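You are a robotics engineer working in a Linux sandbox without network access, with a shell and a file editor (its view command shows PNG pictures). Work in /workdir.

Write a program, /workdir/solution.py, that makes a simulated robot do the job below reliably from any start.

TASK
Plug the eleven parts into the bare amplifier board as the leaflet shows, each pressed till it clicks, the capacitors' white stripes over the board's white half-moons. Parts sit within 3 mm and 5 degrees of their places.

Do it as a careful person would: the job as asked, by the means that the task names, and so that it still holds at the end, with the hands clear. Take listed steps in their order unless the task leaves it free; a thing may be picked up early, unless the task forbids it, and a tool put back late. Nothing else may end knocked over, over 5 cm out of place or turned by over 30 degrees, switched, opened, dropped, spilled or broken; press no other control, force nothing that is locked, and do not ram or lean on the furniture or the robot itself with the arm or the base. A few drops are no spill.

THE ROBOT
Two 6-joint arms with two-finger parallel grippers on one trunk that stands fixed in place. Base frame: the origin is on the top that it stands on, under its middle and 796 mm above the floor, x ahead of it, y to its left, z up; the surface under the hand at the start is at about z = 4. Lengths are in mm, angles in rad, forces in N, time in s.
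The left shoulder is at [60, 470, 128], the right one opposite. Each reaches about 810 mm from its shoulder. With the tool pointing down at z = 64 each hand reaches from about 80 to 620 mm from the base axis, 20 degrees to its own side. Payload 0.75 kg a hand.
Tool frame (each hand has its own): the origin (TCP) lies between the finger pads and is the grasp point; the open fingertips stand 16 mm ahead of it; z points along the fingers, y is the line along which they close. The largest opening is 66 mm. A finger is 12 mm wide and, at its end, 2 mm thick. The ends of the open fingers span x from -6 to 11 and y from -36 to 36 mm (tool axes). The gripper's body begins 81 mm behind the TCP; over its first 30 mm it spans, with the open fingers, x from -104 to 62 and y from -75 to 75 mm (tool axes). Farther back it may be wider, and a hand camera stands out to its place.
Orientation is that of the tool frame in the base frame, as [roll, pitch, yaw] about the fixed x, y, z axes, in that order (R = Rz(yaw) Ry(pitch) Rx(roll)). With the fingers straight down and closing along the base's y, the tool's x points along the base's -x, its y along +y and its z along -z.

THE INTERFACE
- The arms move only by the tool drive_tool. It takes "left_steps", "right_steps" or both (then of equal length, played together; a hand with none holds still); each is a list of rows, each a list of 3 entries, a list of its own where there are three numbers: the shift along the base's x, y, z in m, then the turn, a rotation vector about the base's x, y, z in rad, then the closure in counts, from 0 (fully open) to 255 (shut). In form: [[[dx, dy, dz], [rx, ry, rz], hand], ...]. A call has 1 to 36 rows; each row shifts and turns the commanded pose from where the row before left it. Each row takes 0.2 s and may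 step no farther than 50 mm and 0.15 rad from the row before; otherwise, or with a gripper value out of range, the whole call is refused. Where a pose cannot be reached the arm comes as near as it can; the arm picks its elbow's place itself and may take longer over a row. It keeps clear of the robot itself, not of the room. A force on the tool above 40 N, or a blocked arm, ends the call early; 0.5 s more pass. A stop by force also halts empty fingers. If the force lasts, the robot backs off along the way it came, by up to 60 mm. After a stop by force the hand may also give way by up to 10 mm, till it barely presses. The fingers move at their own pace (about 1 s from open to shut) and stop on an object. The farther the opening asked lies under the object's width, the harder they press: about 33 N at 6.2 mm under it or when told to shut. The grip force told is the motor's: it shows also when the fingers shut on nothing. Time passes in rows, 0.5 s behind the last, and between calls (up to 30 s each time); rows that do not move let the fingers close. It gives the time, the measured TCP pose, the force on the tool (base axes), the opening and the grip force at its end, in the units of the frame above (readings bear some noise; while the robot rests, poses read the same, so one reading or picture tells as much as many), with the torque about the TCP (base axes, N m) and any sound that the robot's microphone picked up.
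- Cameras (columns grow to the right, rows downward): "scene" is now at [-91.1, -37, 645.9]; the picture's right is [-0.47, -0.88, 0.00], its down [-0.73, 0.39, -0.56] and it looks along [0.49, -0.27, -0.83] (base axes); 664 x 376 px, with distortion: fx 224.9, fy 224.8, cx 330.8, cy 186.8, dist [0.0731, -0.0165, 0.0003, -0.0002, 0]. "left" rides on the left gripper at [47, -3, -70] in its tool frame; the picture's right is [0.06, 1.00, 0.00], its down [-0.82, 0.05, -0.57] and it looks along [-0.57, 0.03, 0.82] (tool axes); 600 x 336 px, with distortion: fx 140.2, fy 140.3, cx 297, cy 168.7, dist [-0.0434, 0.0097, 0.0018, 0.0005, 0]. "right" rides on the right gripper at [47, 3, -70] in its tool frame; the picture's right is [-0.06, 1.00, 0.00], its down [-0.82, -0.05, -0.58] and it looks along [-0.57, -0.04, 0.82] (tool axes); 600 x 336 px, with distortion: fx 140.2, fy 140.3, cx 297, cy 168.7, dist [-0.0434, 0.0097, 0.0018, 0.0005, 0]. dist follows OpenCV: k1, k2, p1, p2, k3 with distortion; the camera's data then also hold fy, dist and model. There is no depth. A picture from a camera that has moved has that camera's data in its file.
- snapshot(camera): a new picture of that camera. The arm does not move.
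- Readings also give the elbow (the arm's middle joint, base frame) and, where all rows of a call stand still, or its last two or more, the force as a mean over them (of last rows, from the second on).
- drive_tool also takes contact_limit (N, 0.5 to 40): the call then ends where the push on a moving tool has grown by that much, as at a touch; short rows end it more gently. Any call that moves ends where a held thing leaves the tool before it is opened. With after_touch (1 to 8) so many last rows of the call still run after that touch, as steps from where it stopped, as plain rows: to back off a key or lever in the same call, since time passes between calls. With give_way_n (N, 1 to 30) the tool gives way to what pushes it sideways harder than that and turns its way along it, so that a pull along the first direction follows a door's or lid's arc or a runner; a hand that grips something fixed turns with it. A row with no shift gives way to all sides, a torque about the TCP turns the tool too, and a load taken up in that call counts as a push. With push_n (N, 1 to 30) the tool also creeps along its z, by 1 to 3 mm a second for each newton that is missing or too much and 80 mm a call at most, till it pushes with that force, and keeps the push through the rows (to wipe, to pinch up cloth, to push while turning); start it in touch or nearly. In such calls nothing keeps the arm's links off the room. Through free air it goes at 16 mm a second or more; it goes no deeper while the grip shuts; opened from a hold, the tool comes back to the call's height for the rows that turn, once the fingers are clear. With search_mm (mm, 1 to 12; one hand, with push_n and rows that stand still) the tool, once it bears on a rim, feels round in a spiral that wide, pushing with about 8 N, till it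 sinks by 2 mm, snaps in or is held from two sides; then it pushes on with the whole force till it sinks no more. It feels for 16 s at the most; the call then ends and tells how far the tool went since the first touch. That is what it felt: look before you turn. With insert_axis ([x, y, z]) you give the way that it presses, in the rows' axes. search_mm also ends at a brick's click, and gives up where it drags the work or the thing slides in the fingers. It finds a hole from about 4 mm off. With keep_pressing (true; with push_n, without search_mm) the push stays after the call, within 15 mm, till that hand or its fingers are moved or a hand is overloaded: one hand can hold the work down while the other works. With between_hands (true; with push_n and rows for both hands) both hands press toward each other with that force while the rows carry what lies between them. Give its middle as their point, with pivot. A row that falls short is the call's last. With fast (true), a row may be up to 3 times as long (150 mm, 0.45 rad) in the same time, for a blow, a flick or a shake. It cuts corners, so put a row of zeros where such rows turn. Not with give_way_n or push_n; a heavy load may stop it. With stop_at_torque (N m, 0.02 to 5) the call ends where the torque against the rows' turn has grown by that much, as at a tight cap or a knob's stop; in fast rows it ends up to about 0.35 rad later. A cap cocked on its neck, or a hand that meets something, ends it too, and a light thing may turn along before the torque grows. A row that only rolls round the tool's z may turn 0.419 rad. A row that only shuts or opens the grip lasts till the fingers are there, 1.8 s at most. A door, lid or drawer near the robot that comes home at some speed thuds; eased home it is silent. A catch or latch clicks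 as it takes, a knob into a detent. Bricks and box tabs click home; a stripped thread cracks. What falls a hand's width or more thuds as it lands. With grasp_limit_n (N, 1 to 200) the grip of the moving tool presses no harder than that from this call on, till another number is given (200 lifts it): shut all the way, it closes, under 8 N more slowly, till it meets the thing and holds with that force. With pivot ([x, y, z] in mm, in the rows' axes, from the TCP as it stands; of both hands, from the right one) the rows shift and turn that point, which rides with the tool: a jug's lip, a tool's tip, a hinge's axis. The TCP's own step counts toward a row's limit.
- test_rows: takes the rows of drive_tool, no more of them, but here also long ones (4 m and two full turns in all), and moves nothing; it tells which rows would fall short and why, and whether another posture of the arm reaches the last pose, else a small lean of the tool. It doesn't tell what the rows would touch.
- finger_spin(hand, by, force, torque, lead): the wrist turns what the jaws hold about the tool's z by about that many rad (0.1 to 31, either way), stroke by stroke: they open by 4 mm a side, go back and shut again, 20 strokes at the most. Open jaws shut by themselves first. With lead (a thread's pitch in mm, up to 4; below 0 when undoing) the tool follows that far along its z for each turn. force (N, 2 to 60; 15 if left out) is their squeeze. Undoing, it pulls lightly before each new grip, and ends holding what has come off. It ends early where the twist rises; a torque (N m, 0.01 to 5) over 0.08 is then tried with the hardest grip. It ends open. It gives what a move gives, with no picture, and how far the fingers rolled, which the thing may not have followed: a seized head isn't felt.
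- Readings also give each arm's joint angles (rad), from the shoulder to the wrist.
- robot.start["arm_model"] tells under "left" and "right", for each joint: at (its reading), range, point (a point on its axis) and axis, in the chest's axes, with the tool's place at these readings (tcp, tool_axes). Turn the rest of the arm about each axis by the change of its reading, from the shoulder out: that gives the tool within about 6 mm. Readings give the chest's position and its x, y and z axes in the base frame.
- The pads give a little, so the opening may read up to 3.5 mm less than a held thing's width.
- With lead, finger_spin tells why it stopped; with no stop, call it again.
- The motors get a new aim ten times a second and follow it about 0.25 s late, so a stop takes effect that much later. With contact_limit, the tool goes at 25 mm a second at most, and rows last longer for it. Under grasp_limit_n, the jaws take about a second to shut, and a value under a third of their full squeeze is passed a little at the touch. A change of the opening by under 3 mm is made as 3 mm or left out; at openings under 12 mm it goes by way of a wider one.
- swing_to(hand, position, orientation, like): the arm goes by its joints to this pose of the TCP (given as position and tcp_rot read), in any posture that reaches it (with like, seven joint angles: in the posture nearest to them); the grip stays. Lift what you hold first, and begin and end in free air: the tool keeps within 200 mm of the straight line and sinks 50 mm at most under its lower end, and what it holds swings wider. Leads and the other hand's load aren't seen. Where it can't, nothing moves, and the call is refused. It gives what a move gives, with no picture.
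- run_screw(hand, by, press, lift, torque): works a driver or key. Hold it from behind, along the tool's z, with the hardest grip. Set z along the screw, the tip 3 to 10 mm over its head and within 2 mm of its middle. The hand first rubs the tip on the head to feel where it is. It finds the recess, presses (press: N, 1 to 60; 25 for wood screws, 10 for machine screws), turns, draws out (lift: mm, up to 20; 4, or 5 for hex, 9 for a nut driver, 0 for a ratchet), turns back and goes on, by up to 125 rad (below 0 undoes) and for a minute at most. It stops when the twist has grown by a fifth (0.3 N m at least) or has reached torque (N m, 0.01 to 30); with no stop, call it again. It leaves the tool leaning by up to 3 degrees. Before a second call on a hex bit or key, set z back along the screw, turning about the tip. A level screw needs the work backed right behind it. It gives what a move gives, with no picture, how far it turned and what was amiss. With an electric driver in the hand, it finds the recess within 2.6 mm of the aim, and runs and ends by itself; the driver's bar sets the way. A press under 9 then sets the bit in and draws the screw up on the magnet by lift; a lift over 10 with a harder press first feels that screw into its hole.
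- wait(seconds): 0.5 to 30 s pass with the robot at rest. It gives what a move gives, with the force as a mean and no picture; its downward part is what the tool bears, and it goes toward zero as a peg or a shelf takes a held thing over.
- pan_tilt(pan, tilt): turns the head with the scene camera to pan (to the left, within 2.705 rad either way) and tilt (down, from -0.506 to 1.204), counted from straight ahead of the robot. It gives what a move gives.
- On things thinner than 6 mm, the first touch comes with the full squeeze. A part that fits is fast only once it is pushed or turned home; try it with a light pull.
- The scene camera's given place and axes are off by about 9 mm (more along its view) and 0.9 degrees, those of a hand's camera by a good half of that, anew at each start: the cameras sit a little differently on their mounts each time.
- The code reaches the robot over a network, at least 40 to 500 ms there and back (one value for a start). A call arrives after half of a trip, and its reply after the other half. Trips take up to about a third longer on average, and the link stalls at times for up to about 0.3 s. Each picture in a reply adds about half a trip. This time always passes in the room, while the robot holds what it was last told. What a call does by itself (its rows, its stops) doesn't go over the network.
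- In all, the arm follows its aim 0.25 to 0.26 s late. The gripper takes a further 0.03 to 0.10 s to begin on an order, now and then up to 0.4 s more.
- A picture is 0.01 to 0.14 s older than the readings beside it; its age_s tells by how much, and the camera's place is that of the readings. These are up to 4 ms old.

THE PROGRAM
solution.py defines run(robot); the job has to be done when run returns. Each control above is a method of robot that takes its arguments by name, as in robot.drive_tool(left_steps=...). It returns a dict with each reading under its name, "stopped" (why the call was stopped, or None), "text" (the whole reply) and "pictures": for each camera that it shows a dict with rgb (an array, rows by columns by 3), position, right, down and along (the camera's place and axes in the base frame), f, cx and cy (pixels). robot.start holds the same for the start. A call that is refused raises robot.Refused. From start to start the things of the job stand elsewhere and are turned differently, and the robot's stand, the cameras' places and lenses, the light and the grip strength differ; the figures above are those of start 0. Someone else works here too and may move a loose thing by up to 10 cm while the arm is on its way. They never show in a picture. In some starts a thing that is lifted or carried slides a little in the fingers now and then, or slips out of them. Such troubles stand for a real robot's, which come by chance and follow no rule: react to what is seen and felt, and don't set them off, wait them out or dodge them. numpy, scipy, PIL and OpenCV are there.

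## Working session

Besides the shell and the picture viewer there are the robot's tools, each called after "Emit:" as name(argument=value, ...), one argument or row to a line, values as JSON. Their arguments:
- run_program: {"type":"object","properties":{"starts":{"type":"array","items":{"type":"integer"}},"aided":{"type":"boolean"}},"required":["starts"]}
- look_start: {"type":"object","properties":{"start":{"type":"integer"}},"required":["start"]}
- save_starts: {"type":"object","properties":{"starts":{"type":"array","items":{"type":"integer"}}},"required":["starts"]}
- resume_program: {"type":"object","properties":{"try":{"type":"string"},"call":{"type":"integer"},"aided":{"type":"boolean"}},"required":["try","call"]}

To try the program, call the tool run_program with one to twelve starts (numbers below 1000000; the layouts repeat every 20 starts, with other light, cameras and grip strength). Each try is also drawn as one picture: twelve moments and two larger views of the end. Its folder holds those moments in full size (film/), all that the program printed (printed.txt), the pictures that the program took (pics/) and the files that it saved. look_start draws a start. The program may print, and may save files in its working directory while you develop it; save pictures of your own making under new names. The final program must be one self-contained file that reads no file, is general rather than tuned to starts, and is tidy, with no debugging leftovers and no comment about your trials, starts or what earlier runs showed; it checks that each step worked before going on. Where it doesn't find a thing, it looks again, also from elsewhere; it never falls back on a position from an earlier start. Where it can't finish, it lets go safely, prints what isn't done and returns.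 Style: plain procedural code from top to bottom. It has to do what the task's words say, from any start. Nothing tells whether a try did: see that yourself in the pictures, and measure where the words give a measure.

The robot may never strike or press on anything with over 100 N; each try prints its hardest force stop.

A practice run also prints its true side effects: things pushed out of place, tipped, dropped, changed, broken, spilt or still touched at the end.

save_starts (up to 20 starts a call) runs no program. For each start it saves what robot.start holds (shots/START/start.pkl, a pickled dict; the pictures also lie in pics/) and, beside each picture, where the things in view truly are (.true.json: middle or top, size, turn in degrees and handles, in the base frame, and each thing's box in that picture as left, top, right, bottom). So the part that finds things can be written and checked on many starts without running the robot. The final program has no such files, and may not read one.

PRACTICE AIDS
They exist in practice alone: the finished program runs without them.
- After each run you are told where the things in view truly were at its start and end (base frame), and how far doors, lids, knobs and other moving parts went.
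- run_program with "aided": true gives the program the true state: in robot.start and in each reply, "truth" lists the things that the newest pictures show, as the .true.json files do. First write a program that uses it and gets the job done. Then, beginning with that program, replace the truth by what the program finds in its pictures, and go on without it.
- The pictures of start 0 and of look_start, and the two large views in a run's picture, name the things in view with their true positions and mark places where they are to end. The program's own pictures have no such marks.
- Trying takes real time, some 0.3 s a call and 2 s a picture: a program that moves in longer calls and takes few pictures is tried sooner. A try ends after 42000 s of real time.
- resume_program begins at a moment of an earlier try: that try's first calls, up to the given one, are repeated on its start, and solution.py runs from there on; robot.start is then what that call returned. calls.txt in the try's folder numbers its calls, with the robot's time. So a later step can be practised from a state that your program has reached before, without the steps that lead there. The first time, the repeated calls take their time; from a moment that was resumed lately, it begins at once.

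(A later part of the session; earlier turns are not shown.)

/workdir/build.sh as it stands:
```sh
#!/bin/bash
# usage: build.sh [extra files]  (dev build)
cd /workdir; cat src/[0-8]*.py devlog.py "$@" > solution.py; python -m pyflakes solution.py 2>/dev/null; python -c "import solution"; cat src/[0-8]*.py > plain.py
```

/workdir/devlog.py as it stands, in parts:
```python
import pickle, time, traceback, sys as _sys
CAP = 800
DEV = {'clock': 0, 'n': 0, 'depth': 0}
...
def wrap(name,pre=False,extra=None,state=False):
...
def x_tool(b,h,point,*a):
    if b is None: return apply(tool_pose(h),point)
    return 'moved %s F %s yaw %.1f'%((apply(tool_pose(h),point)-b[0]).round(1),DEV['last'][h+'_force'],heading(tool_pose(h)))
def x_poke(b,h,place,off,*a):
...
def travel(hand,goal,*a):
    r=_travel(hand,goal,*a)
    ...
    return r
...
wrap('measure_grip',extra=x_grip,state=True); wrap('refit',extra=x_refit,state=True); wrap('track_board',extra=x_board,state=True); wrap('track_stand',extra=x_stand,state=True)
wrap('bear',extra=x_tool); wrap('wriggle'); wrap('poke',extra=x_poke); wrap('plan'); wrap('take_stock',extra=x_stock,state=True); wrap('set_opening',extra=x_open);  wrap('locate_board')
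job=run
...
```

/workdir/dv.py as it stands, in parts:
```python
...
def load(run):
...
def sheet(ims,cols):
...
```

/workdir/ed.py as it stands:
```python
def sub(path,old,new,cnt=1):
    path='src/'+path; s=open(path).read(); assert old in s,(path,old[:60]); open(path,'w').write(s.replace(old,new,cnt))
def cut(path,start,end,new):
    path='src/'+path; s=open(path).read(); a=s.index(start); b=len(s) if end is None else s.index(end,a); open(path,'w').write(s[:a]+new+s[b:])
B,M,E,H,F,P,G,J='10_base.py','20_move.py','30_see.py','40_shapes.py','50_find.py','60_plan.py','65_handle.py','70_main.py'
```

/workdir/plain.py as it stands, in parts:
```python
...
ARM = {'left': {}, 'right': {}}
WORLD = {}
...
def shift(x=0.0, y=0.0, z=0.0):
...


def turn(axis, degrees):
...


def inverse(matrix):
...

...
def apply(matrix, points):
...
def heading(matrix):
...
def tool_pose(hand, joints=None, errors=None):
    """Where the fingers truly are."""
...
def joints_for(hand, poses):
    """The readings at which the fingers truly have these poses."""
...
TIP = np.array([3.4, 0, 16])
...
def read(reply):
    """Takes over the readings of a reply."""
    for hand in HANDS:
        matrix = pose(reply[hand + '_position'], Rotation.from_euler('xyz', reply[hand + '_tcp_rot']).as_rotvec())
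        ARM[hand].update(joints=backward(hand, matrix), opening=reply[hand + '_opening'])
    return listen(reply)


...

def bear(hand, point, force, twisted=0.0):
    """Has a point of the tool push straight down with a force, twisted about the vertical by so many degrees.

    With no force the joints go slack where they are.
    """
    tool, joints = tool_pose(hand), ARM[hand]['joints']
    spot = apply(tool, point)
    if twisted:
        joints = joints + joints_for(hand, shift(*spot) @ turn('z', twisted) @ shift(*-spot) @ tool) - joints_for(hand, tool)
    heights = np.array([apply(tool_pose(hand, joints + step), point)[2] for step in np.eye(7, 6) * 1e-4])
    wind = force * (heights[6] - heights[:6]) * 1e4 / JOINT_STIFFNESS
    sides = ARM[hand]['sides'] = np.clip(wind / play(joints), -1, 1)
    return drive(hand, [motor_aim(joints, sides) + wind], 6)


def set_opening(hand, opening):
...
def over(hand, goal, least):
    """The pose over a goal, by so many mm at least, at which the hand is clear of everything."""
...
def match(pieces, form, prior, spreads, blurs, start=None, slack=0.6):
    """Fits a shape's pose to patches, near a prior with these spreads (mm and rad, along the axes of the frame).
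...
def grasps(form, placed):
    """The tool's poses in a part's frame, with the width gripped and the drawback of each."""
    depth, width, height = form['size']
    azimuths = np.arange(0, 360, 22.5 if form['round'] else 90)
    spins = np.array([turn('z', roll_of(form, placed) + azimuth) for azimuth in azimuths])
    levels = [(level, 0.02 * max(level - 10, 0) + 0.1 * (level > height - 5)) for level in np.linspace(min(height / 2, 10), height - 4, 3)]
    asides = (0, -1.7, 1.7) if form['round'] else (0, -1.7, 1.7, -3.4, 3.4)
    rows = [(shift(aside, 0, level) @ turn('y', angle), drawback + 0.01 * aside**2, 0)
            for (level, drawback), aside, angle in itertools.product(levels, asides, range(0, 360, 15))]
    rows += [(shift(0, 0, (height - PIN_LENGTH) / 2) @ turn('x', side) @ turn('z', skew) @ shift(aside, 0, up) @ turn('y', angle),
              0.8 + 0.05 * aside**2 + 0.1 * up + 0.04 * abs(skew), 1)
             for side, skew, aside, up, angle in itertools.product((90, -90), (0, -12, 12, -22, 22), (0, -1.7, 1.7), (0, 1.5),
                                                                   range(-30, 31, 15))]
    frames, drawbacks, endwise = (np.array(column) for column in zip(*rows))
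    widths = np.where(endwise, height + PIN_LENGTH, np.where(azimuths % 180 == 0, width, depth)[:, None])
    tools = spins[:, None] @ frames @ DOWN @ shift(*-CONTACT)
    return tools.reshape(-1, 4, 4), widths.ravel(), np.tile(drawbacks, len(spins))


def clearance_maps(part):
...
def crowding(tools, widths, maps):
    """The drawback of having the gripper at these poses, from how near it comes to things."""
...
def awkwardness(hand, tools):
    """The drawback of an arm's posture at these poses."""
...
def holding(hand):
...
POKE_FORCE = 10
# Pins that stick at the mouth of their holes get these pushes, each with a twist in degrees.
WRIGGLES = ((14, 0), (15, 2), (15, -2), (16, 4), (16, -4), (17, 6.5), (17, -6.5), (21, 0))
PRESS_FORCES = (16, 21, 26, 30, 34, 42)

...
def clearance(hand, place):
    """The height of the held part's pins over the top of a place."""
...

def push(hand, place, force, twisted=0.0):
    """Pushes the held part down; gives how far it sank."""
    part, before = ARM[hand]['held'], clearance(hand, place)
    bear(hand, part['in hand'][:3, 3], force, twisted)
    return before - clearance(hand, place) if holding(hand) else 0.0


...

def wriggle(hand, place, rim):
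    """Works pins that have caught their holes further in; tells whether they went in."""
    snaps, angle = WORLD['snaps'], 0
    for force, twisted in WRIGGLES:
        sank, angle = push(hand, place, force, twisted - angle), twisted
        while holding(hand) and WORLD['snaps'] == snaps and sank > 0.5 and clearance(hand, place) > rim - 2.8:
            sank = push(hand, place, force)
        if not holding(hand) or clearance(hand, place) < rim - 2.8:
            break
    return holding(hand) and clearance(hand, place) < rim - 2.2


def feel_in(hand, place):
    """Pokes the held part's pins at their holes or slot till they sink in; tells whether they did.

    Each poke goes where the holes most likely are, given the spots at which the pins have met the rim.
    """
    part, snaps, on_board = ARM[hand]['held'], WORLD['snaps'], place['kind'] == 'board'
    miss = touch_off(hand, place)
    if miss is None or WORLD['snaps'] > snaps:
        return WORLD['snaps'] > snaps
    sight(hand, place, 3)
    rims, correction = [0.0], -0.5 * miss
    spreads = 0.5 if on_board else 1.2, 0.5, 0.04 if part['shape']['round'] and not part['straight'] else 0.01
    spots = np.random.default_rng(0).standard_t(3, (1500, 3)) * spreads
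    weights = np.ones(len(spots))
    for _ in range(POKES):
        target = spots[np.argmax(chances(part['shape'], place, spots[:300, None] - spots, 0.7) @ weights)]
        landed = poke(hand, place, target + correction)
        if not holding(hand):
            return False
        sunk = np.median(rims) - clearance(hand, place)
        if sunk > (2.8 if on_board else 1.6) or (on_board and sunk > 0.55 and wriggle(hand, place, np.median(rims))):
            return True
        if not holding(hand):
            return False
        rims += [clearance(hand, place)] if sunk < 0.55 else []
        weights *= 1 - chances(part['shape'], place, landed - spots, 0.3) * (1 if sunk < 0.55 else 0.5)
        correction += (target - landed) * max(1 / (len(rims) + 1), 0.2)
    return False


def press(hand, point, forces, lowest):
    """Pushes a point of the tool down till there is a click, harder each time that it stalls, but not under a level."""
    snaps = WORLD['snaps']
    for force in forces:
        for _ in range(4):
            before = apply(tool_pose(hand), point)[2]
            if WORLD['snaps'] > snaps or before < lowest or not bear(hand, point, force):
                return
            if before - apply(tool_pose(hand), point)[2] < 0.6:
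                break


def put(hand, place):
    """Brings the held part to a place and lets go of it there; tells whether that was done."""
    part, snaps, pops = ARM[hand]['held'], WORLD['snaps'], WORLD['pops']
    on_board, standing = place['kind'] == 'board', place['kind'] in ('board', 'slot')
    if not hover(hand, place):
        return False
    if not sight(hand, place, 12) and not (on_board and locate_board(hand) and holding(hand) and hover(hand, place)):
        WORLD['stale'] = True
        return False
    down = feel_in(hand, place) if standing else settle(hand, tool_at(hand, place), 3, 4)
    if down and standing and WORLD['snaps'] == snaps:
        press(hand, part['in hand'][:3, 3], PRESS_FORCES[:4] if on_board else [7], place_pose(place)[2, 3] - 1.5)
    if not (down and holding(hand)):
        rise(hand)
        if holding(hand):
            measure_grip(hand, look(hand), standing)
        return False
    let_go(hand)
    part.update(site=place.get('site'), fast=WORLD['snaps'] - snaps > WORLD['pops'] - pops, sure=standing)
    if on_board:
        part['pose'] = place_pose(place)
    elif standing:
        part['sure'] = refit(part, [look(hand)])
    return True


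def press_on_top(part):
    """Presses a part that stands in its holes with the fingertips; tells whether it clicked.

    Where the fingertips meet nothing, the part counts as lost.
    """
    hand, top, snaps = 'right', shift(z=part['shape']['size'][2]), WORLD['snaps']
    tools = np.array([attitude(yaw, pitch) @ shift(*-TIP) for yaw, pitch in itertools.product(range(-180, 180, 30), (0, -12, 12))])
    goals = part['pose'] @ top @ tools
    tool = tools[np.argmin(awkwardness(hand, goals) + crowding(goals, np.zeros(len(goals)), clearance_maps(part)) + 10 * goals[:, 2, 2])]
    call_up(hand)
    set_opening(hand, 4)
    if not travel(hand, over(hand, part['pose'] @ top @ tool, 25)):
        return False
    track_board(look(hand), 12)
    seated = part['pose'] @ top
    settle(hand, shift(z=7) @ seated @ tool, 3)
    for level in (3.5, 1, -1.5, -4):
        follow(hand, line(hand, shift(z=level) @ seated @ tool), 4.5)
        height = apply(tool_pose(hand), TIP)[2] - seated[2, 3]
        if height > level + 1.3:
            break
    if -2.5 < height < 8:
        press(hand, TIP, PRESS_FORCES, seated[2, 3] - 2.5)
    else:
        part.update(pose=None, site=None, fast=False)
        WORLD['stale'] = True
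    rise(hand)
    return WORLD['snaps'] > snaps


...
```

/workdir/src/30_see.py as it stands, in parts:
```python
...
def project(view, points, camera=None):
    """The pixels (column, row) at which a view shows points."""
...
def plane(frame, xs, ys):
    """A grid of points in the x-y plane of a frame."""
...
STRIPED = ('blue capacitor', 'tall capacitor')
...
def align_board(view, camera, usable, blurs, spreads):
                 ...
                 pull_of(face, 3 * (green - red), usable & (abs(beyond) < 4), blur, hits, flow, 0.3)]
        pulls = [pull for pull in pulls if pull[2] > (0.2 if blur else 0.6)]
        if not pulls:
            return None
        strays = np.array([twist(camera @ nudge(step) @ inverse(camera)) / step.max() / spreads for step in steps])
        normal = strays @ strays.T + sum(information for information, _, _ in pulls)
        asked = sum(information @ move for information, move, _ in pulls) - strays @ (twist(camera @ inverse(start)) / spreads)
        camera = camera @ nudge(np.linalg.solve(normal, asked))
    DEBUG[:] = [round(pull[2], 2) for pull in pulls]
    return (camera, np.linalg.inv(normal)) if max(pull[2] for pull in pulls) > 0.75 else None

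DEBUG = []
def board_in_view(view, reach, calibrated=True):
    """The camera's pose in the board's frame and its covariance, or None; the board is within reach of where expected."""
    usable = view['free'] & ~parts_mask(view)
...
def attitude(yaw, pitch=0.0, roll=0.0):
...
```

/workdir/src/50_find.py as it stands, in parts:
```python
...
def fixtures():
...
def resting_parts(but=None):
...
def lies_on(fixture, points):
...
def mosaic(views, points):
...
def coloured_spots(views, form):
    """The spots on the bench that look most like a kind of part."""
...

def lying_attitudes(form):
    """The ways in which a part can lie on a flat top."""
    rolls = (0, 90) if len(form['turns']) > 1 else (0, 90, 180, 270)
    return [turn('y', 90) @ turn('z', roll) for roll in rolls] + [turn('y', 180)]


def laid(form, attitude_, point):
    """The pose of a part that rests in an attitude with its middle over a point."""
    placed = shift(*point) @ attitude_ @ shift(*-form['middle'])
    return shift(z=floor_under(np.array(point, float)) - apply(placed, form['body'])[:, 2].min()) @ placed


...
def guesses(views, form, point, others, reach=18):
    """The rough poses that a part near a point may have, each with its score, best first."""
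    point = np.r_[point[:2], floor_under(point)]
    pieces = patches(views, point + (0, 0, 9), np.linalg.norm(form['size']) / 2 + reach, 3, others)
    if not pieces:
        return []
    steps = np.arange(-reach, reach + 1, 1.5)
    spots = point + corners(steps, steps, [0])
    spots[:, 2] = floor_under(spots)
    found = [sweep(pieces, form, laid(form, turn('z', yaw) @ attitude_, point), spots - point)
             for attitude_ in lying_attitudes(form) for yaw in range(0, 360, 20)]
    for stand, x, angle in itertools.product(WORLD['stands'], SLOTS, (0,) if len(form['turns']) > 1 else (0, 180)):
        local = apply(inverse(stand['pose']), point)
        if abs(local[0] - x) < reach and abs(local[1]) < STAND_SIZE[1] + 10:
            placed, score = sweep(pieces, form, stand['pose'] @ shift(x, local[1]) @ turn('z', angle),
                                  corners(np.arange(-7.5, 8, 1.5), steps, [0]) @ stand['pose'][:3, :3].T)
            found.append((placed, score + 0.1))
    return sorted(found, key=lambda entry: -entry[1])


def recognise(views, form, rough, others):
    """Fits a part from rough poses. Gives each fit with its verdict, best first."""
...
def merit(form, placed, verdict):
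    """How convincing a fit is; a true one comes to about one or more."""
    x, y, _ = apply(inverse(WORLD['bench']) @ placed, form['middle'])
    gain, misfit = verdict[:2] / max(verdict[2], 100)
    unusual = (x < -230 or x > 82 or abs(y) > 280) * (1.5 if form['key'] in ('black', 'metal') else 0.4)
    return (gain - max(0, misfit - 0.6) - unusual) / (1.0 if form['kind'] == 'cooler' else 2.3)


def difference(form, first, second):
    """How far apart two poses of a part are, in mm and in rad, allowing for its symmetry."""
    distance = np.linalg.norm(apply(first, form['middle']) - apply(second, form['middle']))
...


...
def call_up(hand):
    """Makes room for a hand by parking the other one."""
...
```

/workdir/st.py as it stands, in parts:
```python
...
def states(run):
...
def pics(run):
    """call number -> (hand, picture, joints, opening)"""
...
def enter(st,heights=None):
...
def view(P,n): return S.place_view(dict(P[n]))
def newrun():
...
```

```bash
cd /workdir && cat > p3.py <<'E'
from ed import *
sub(E,"    DEBUG[:] = [round(pull[2], 2) for pull in pulls]\n","")
sub(E,"\nDEBUG = []\n","\n\n")
sub(M,"opening=reply[hand + '_opening'])","opening=reply[hand + '_opening'], torque=reply[hand + '_moment'][2])")
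cut(M,"def bear(","    heights = np.array([apply(tool_pose(hand, joints + step)",'''def bear(hand, point, force, twisted=0.0, over=None):
    """Has a point of the tool push straight down with a force; with no force the joints go slack where they are.

    The tool may also be twisted about the vertical by so many degrees, and drawn toward standing over a spot.
    """
    tool = tool_pose(hand)
    spot = apply(tool, point)
    aside = (0, 0) if over is None else np.clip(over - spot, -2, 2)[:2]
    moved = shift(*aside) @ shift(*spot) @ turn('z', twisted) @ shift(*-spot) @ tool
    joints = ARM[hand]['joints'] + joints_for(hand, moved) - joints_for(hand, tool)
''')
sub(M,"twisted=0.0, over=None","twisted=0.0, anchor=None"); sub(M,"if over is None else np.clip(over - spot","if anchor is None else np.clip(anchor - spot")
sub(P,"    return tools.reshape(-1, 4, 4), widths.ravel(), np.tile(drawbacks, len(spins))",
"""    tipping = 0.35 * (form['kind'] in STRIPED) * tools[..., 1, 1] ** 2  # held along its pins, a can may swivel
    return tools.reshape(-1, 4, 4), widths.ravel(), (drawbacks + tipping).ravel()""")
cut(G,"# Pins that stick at the mouth","PRESS_FORCES =","""# The pins of these parts stick from the mouth of their holes on; the others drop in loosely.
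TIGHT = ('relay', 'film capacitor', 'blue capacitor', 'tall capacitor')
""")
cut(G,"def wriggle(","def feel_in(",'''def anchored(hand, force):
    """Twists the held part to and fro under a push; tells whether it resists as pins in their holes do."""
    part, torques = ARM[hand]['held'], []
    lever = part['shape']['tips'][1, 1]
    for share in (1, -2, 1):
        bear(hand, part['in hand'][:3, 3], force, share * 20 / lever)
        torques.append(ARM[hand]['torque'])
    return holding(hand) and torques[1] - torques[0] > 0.05 + 0.02 * lever


def work_in(hand, place, rim):
    """Works pins that seem to have caught their holes further in, too gently to slide in the grip; tells whether they are in."""
    snaps, tight = WORLD['snaps'], ARM[hand]['held']['shape']['kind'] in TIGHT

    def sunk():
        return rim - clearance(hand, place) if holding(hand) else 0.0

    def push_on(force):
        while holding(hand) and WORLD['snaps'] == snaps and sunk() < 2.8 and push(hand, place, force) > 0.4:
            pass

    push_on(14)
    if tight and holding(hand) and sunk() < 2.8:
        caught = anchored(hand, 15)
        push_on(17)
        return sunk() > (0.8 if caught else 2.2)
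    return sunk() > 2.8


''')
sub(G,'''def push(hand, place, force, twisted=0.0):''','''def push(hand, place, force):''')
sub(G,"part['in hand'][:3, 3], force, twisted)","part['in hand'][:3, 3], force)")
sub(G,"sunk > 0.55 and wriggle(","sunk > 0.55 and work_in(")
sub(G,'''    snaps = WORLD['snaps']
    for force in forces:''','''    snaps, anchor = WORLD['snaps'], apply(tool_pose(hand), point)
    for force in forces:''')
sub(G,"not bear(hand, point, force):","not bear(hand, point, force, anchor=anchor):")
sub(G,'''    if not (down and holding(hand)):
        rise''','''    if down and on_board and holding(hand) and WORLD['snaps'] == snaps and part['shape']['kind'] in STRIPED:
        down = anchored(hand, POKE_FORCE) or WORLD['snaps'] > snaps
    if not (down and holding(hand)):
        rise''')
cut(G,"    hand, top, snaps = 'right'","    if not travel(hand, over(hand, part['pose'] @ top","""    hand, top, snaps = 'right', shift(z=part['shape']['size'][2]), WORLD['snaps']
    stance = part['shape']['size'][0] - 8
    tools = np.array([attitude(yaw, pitch) @ shift(*-TIP) for yaw, pitch in itertools.product(range(-180, 180, 30), (0, -12, 12))])
    goals = part['pose'] @ top @ tools
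    costs = awkwardness(hand, goals) + crowding(goals, np.full(len(goals), stance), clearance_maps(part))
    tool = tools[np.argmin(costs + 10 * goals[:, 2, 2] + 0.6 * tools[:, 1, 1] ** 2)]
    call_up(hand)
    set_opening(hand, stance)
""")
sub(G,'''"""Presses a part that stands in its holes with the fingertips; tells''','''"""Presses a part that stands in its holes with a fingertip on each side of its pins; tells''')
E
python p3.py; python - <<'E'
import re
s=open('/workdir/devlog.py').read()
s=s.replace("wrap('wriggle')","wrap('work_in'); wrap('anchored')").replace("CAP = 800","CAP = 1700")
s=s.replace("return 'moved %s F %s yaw %.1f'%((apply(tool_pose(h),point)-b[0]).round(1),DEV['last'][h+'_force'],heading(tool_pose(h)))","return 'moved %s F %s yaw %.1f Mz %.2f'%((apply(tool_pose(h),point)-b[0]).round(1),DEV['last'][h+'_force'],heading(tool_pose(h)),ARM[h]['torque'])")
open('/workdir/devlog.py','w').write(s)
E
./build.sh; cat m1.py | head -30; grep -n "bear" runs/013_start92/trace.txt | sed -n 1,5p; ls runs | tail -30
```

```text
import pickle,sys,numpy as np
from scipy.spatial.transform import Rotation as R
np.set_printoptions(precision=2,suppress=True,linewidth=200)
f=open('runs/%s/log.pkl'%sys.argv[1],'rb'); a,b=int(sys.argv[2]),int(sys.argv[3]); n=0; last=None
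while True:
    try: name,k,o=pickle.load(f)
    except EOFError: break
    n+=1
    if name!='drive_tool': continue
    h='left' if 'left_steps' in k else 'right'
    q=np.array(o[h+'_joint angles']); 
    if a<=n<=b:
        rows=k[h+'_steps']; s=np.sum([r[0] for r in rows],0)*1000; t=np.degrees(np.sum([r[1] for r in rows],0))
        Rm=R.from_euler('xyz',o[h+'_tcp_rot'])
        print(n,len(rows),'cmd',s.round(1),t.round(1),'got',(np.array(o[h+'_position'])-last[0]).round(1),np.degrees((Rm*last[1].inv()).as_rotvec()).round(1),'M',o[h+'_moment'],'F',o[h+'_force'])
    last=np.array(o[h+'_position']),R.from_euler('xyz',o[h+'_tcp_rot'])
    if n>b: break
28: 89  186.8   - bear right [ 0.83  0.04 30.65] 10 0.00 = True moved [ 0.1 -0.  -0. ] F [1.1, 0.5, 16.8] yaw -47.6
32: 92  192.8   - bear right [ 1.13  0.1  30.21] 10 0.00 = True moved [-0.1 -1.1 -3.2] F [4.8, 4.4, 11.6] yaw -48.4
34: 93  193.8  - bear right [ 1.13  0.1  30.21] 10 0.00 = True moved [-0.2 -0.4 -0.9] F [0.2, 0.1, 12.8] yaw -48.7
42:102  205.1    - bear right [ 1.47 -0.05 30.22] 10 0.00 = True moved [-0.1 -0.  -0.3] F [-1.9, -1.9, 14.1] yaw -47.8
46:105  211.1    - bear right [ 1.32  0.01 30.01] 10 0.00 = True moved [-0. -0. -0.] F [-0.3, 1.1, 16.4] yaw -47.7
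008_start40
008_start43
009_start12
009_start22
010_start12
010_start22
011_start41
011_start42
011_start44
011_start46
011_start47
011_start52
012_start60
012_start61
012_start62
012_start63
012_start65
012_start67
012_start68
012_start72
012_start73
012_start77
013_start81
013_start82
013_start83
013_start86
013_start87
013_start88
013_start92
013_start97
```

```bash
cd /workdir && cat > m3.py <<'E'
import pickle,sys,glob,numpy as np,re
from scipy.spatial.transform import Rotation as R
for d in sorted(glob.glob('runs/013_*')):
    L={}
    for l in open(d+'/trace.txt'):
        m=re.match(r'\s*(\d+)\s+[\d.]+\s+- bear \w+ \[.*?\] (\d+) ([-\d.]+) = \w+ moved \[(.*?)\]',l)
        if m and float(m[3]): L[int(m[1])]=(int(m[2]),float(m[3]),float(m[4].split()[2]))
    f=open(d+'/log.pkl','rb'); n=0; out=''; last=0
    while True:
        try: name,k,o=pickle.load(f)
        except EOFError: break
        n+=1
        if n in L:
            h='left' if 'left_steps' in k else 'right'
            out+=('\n%s %d:'%(d[-2:],n) if n>last+3 else '')+' %d/%+.0f Mz%+.2f dz%.1f|'%(L[n][0],L[n][1],o[h+'_moment'][2],L[n][2]); last=n
    print(out,end='')
E
python m3.py | cut -c1-170 | head -40
```

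```text
92 107: 15/+2 Mz-0.02 dz0.0| 15/-4 Mz+0.01 dz-0.1| 16/+6 Mz-0.03 dz0.0| 16/-8 Mz+0.02 dz0.0| 17/+10 Mz-0.02 dz0.1| 17/-13 Mz+0.00 dz-0.7| 21/+6 Mz-0.02 dz-1.6|
```

```bash
cd /workdir && for r in 012_start62 012_start67 013_start92; do echo == $r; grep -nE "look_round|take_stock|locate_board|inspect" runs/$r/trace.txt | cut -c1-140 | tail -6; done; cat > r1.py <<'E'
from st import *
import sys
out=[]
for a in sys.argv[1:]:
    run,k=a.split(':'); ST=[s for s in states(run) if s[0]=='take_stock']; P=pics(run); st=ST[int(k)]; newrun(); enter(st)
    ns=[n for n in P if st[1]-60<n<=st[1]]
    views=[view(P,n) for n in ns[-15:]]
    pts=S.plane(S.WORLD['board'],np.arange(-90,90,.5),np.arange(-130,130,.5))+(0,0,9)
    m=S.mosaic(views,pts); out.append(np.clip(m*260,0,255)[::-1,::-1].astype(np.uint8).copy())
    v=min(views,key=lambda v:np.linalg.norm(v['camera'][:3,3]-S.WORLD['board'][:3,3]-(0,0,100)))
    c,r=S.project(v,S.WORLD['board'][:3,3]).astype(int); c=np.clip(c,130,470); r=np.clip(r,90,246); out.append(cv2.resize(v['rgb'][r-90:r+90,c-130:c+130],None,fx=2,fy=2))
    print(a,st[1],len(ST),ns[-15:])
cv2.imwrite('k4.png',sheet(out,2)[...,::-1])
E
python r1.py 012_start62:1 012_start67:1 013_start92:1
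```

```text
== 012_start62
405:579 1493.5    - locate_board left = view 
406:596 1523.2    - take_stock [14] = None 
408:596 1523.2   < look_round = None 
409:596 1523.2   > look_round
411:599 1556.4    - locate_board right = view 
415:618 1596.1    - locate_board left = view 
== 012_start67
433:617 1393.3    - locate_board left = None 
434:634 1418.8    - take_stock [13] = None 
436:634 1418.8   < look_round = None 
437:655 1545.2   - inspect tall @None = None tall @None merit 0.10
438:655 1545.2   > look_round
443:664 1584.7    - locate_board right = None 
== 013_start92
5: 73  123.7  - take_stock [31] = None 
012_start62:1 391 4 [359, 361, 363, 365, 367, 369, 373, 376, 378, 380, 382, 384, 386, 389, 391]
012_start67:1 518 4 [487, 489, 491, 494, 496, 498, 500, 502, 505, 507, 509, 511, 513, 515, 518]Traceback (most recent call last):
  File "/workdir/r1.py", line 5, in <module>
    run,k=a.split(':'); ST=[s for s in states(run) if s[0]=='take_stock']; P=pics(run); st=ST[int(k)]; newrun(); enter(st)
                                                                                           ~~^^^^^^^^
IndexError: list index out of range
```

View /workdir/k4.png

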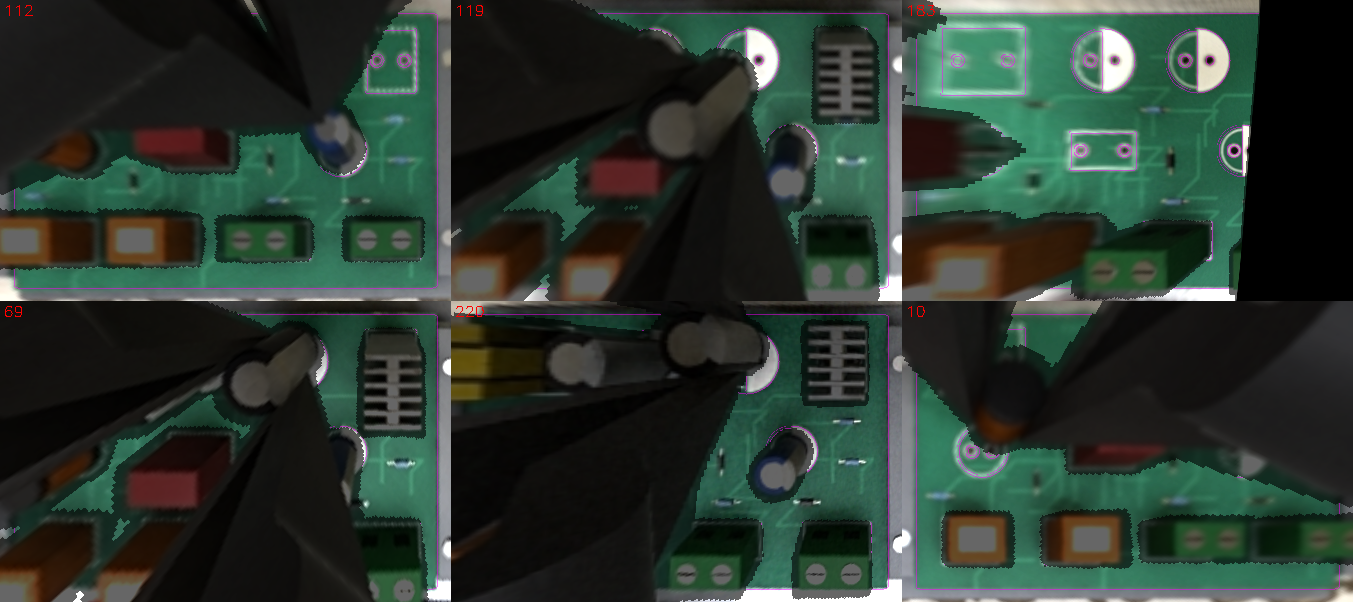

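```bash
cd /workdir && python r1.py 012_start62:2 012_start67:1 012_start67:2; for r in 012_start62 012_start67 012_start65 012_start77; do ./ps.sh $r | tail -7 | cut -c1-200; done
```

```text
012_start62:2 531 4 [500, 502, 504, 507, 509, 511, 514, 516, 518, 520, 522, 524, 527, 529, 531]
012_start67:1 518 4 [487, 489, 491, 494, 496, 498, 500, 502, 505, 507, 509, 511, 513, 515, 518]
012_start67:2 566 4 [534, 536, 539, 542, 544, 546, 548, 551, 553, 555, 557, 559, 561, 564, 566]
214 480s blue/0/r >bo: 5.5 4.5 SNAP B21
239 541s coole/0/r >bo: 5.9 1.7 SNAP B16
260 589s trans/0/l >bo: 6.2 1.2 B16 B21 SNAP B26
304 748s tall/0/r >bo: 5.6 5.4 B21 B16 B21 B26 B30 TOP: B16 B21 B26 B30 STOP B34 TOP: B16 B21 SNAP B26 LOOK
391 954s tall/99/r >gr:
419 1060s tall/89/r >sl: 6.5 0.1
440 1104s tall/0/r >bo: 6.0 5.3 B21 B16 B21 B26 B30 TOP: LOOK LOOK LOOK
243 497s choke/0/r >bo: 6.0 5.1 B21 SNAP B16
288 610s blue/90/r >bo: 4.1 4.6 SNAP B21
312 668s coole/0/r >bo: 6.3 1.2 SNAP B16
332 706s trans/0/l >sl: 5.7 0.3
356 752s trans/0/r >bo: 6.1 1.3 B16 SNAP B21
378 799s tall/0/r >bo: 5.3 5.3 B21 4.0 SNAP B21
401 848s tall/0/r >bo: 7.0 5.7 5.9 5.8 5.5 5.8 5.5 5.6 >bo: 4.3 6.0 5.9 5.9 5.9 5.7 5.5 5.5 >bo: 5.5 4.8 B21 4.3 B21 B16 B21 B26 B30 TOP: LOOK LOOK LOOK LOOK
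455 949s tall/0/r >bo: 4.8 6.8 5.9 5.9 5.5 5.2 B21 4.7 B21 4.4 B21 >bo: 4.5 5.8 5.9 5.8 5.8 5.8 5.7 5.7 >bo: >bo: ASIDE LOOK
585 1272s tall/90/r >gr:
613 1347s tall/91/r >sl: 5.1 0.0
634 1390s tall/0/r >bo: 5.6 4.4 SNAP B21
654 1435s tall/91/r >gr:
677 1489s tall/91/r >sl: 4.1 0.1
700 1541s tall/0/r >bo: 5.0 5.5 5.3 5.0 4.7 B21 4.1 B21 4.1
268 567s coole/0/r >bo: 6.1 1.2 SNAP B16
288 609s trans/0/l >sl: 5.3 0.2
312 659s trans/0/r >bo: 5.6 1.3 B16 SNAP B21
347 759s tall/0/r >bo: 5.1 4.4 B21 B16 B21 B26 SNAP B30
371 817s tall/90/r >gr:
400 895s tall/90/r >sl: 4.8 0.0
421 937s tall/0/r >bo: 6.5 5.9 5.6 5.7 4.7 SNAP B21
```

View /workdir/k4.png

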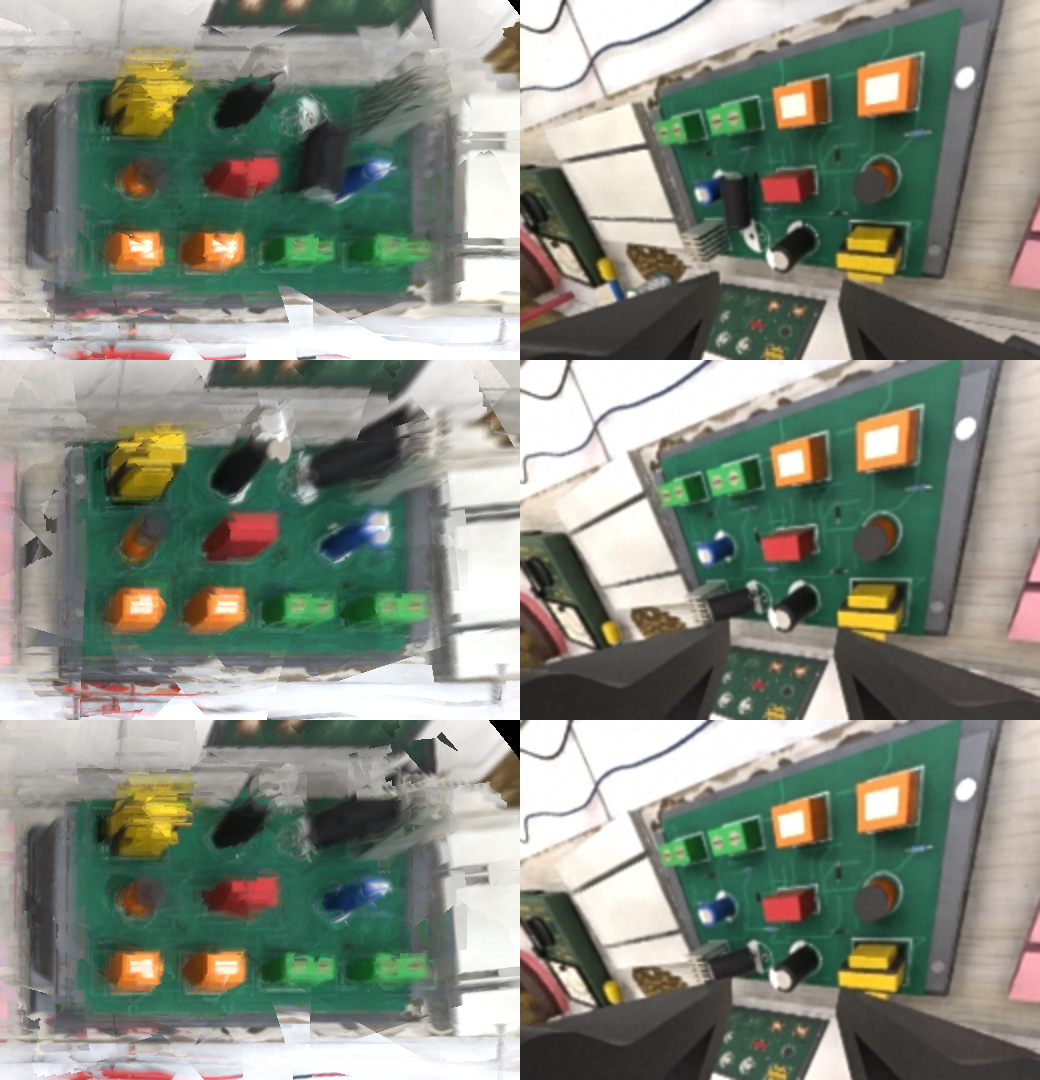

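```bash
cd /workdir && cat > r2.py <<'E'
from st import *
import sys,time
for a in sys.argv[1:]:
    run,k=a.split(':'); ST=[s for s in states(run) if s[0]=='take_stock']; P=pics(run); st=ST[int(k)]; newrun(); enter(st)
    ns=[n for n in P if st[1]-60<n<=st[1]]
    views=[view(P,n) for n in ns[-15:]]
    part=[p for p in S.WORLD['parts'] if p['pose'] is None][0]; form=part['shape']; others=S.fixtures()+S.resting_parts(); Bi=S.inverse(S.WORLD['board'])
    spots=S.coloured_spots(views,form); print(a,len(spots))
    for i,sp in enumerate(spots):
        if not S.lies_on(S.fixtures()[0],sp): continue
        t=time.time(); rough=S.guesses(views,form,sp,others); 
        fits=S.recognise(views,form,[p for p,_ in rough],others); T=Bi@fits[0][0]; v=fits[0][1]
        print(i,S.apply(Bi,sp).round(0),'%.2f'%rough[0][1],S.apply(T,form['middle']).round(0),T[:3,2],'merit %.2f'%S.merit(form,*fits[0]),v[:2]/v[2],v[2],'%.1fs'%(time.time()-t))
E
python r2.py 012_start62:2 012_start67:1 012_start67:2
```

```text
012_start62:2 30
0 [ 18. -32.   0.] 0.79 [  8. -31.   9.] [-0.99  0.16  0.  ] merit 0.62 [1.43 0.27] 1632.9795608520508 2.2s
13 [ 12. -90.   0.] -0.11 [ 28. -72.  11.] [ 0.89  0.45 -0.02] merit 0.39 [0.99 0.7 ] 745.2507858276367 1.9s
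19 [-60. -18.   0.] -0.17 [-43.   2.   8.] [ 0.77 -0.63 -0.12] merit 0.23 [0.93 1.01] 1844.3110656738281 2.4s
012_start67:1 52
0 [ 34. -32.   0.] 1.23 [ 36. -41.  17.] [ 0.23  0.28 -0.93] merit 1.11 [2.54 0.29] 1478.740478515625 2.0s
18 [ 16. -84.   0.] 0.32 [ 16. -80.   9.] [-1.   -0.    0.07] merit 0.77 [1.82 0.65] 596.5100402832031 1.6s
24 [-10. -90.   0.] 0.05 [  8. -86.   6.] [-1.   -0.07  0.05] merit 0.06 [0.55 1.  ] 1308.2256622314453 1.9s
38 [-52. -96.   0.] 0.23 [ -39. -114.  -14.] [-0.89 -0.42 -0.17] merit 0.53 [1.46 0.85] 880.7891473770142 2.2s
47 [48. 24.  0.] 0.67 [37. 10. 14.] [ 0.02  0.01 -1.  ] merit 0.79 [2.   0.79] 1468.4698486328125 2.4s
012_start67:2 40
1 [ 34. -32.   0.] 1.09 [ 38. -45.  11.] [ 0.06 -0.97  0.25] merit 1.05 [2.4  0.37] 1228.0116271972656 2.2s
10 [ 16. -88.   0.] 0.23 [ 37. -72.   7.] [-0.18 -0.98 -0.05] merit 0.50 [1.15 0.49] 460.55577850341797 2.1s
14 [-54. -94.   0.] 0.06 [ -45. -111.  -12.] [ 0.99 -0.14 -0.08] merit 0.14 [0.87 1.14] 1700.6412811279297 2.8s
35 [ 58. -58.   0.] 0.65 [ 38. -44.  11.] [ 0.02 -0.96  0.28] merit 1.00 [2.31 0.43] 1299.2538146972656 2.1s
```

```bash
cd /workdir && cat > p4.py <<'E'
from ed import *
cut(F,"def lying_attitudes(","def laid(",'''def lying_attitudes(form, point):
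    """The ways in which a part can lie at a point. On the board it may also lean on its neighbours."""
    rolls = (0, 90) if len(form['turns']) > 1 else (0, 90, 180, 270)
    leans = (90, 60, 35) if lies_on(fixtures()[0], point) else [90]
    return [turn('y', lean) @ turn('z', roll) for lean in leans for roll in rolls] + [turn('y', 180)]


''')
sub(F,"in lying_attitudes(form) for","in lying_attitudes(form, point) for")
cut(F,"    x, y, _ = apply(inverse(WORLD['bench']) @ placed, form['middle'])\n    gain","def difference(",'''    middle, (gain, misfit) = apply(placed, form['middle']), verdict[:2] / max(verdict[2], 100)
    if lies_on(fixtures()[0], middle):  # the dark board gives less contrast
        return (gain - 3 * max(0, misfit - 0.45)) / 1.5
    x, y, _ = apply(inverse(WORLD['bench']), middle)
    unusual = (x < -230 or x > 82 or abs(y) > 280) * (1.5 if form['key'] in ('black', 'metal') else 0.4)
    return (gain - max(0, misfit - 0.6) - unusual) / (1.0 if form['kind'] == 'cooler' else 2.3)


''')
E
python p4.py; ./build.sh; python r2.py 012_start62:2 012_start67:1 012_start67:2; grep -i "tall" runs/012_start67/*.json 2>/dev/null | head -3; ls runs/012_start67
```

```text
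012_start62:2 30
0 [ 18. -32.   0.] 0.79 [  8. -31.   9.] [-0.99  0.16  0.  ] merit 0.95 [1.43 0.27] 1632.9795608520508 4.2s
13 [ 12. -90.   0.] 0.06 [ 31. -68.  15.] [ 0.94 -0.14  0.31] merit -0.35 [0.65 0.84] 770.6315612792969 3.7s
19 [-60. -18.   0.] -0.17 [-43.   2.   8.] [ 0.77 -0.63 -0.12] merit -0.50 [0.93 1.01] 1844.3110656738281 4.5s
012_start67:1 52
0 [ 34. -32.   0.] 1.23 [ 34. -39.  20.] [-0.15 -0.46  0.88] merit 1.74 [2.62 0.24] 1564.8208923339844 3.7s
18 [ 16. -84.   0.] 0.35 [ 15. -79.   9.] [-0.99  0.07  0.12] merit 0.91 [1.89 0.62] 714.8335571289062 3.3s
24 [-10. -90.   0.] 0.13 [   9. -105.  -12.] [-0.98 -0.18 -0.04] merit 1.10 [2.52 0.33] 381.2793254852295 3.4s
38 [-52. -96.   0.] 0.28 [ -53. -102.   -7.] [0.64 0.61 0.47] merit 0.32 [1.16 1.02] 1104.6564865112305 4.1s
47 [48. 24.  0.] 0.70 [55. 22.  9.] [-0.11 -0.98  0.16] merit 0.62 [1.22 0.54] 1130.6201248168945 4.0s
012_start67:2 40
1 [ 34. -32.   0.] 1.22 [ 36. -40.  17.] [-0.01 -0.62  0.79] merit 1.70 [2.55 0.28] 1450.371982574463 4.2s
10 [ 16. -88.   0.] 0.30 [ 34. -80.  16.] [-0.79  0.37  0.49] merit -0.42 [0.64 0.87] 635.9463958740234 3.7s
14 [-54. -94.   0.] 0.09 [-62. -82. -16.] [-0.06  1.    0.04] merit 0.37 [1.32 1.07] 1217.8100051879883 4.7s
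35 [ 58. -58.   0.] 0.67 [ 41. -44.  10.] [ 0.04  0.95 -0.31] merit 1.08 [1.89 0.54] 1206.3717651367188 3.4s
calls.txt
film
film.png
log.pkl
pics
printed.txt
solution.py
states.pkl
trace.txt
```

```bash
cd /workdir
./build.sh; grep -n "^CAP" solution.py; cp -r src src_014
```

```text
2202:CAP = 1700
```

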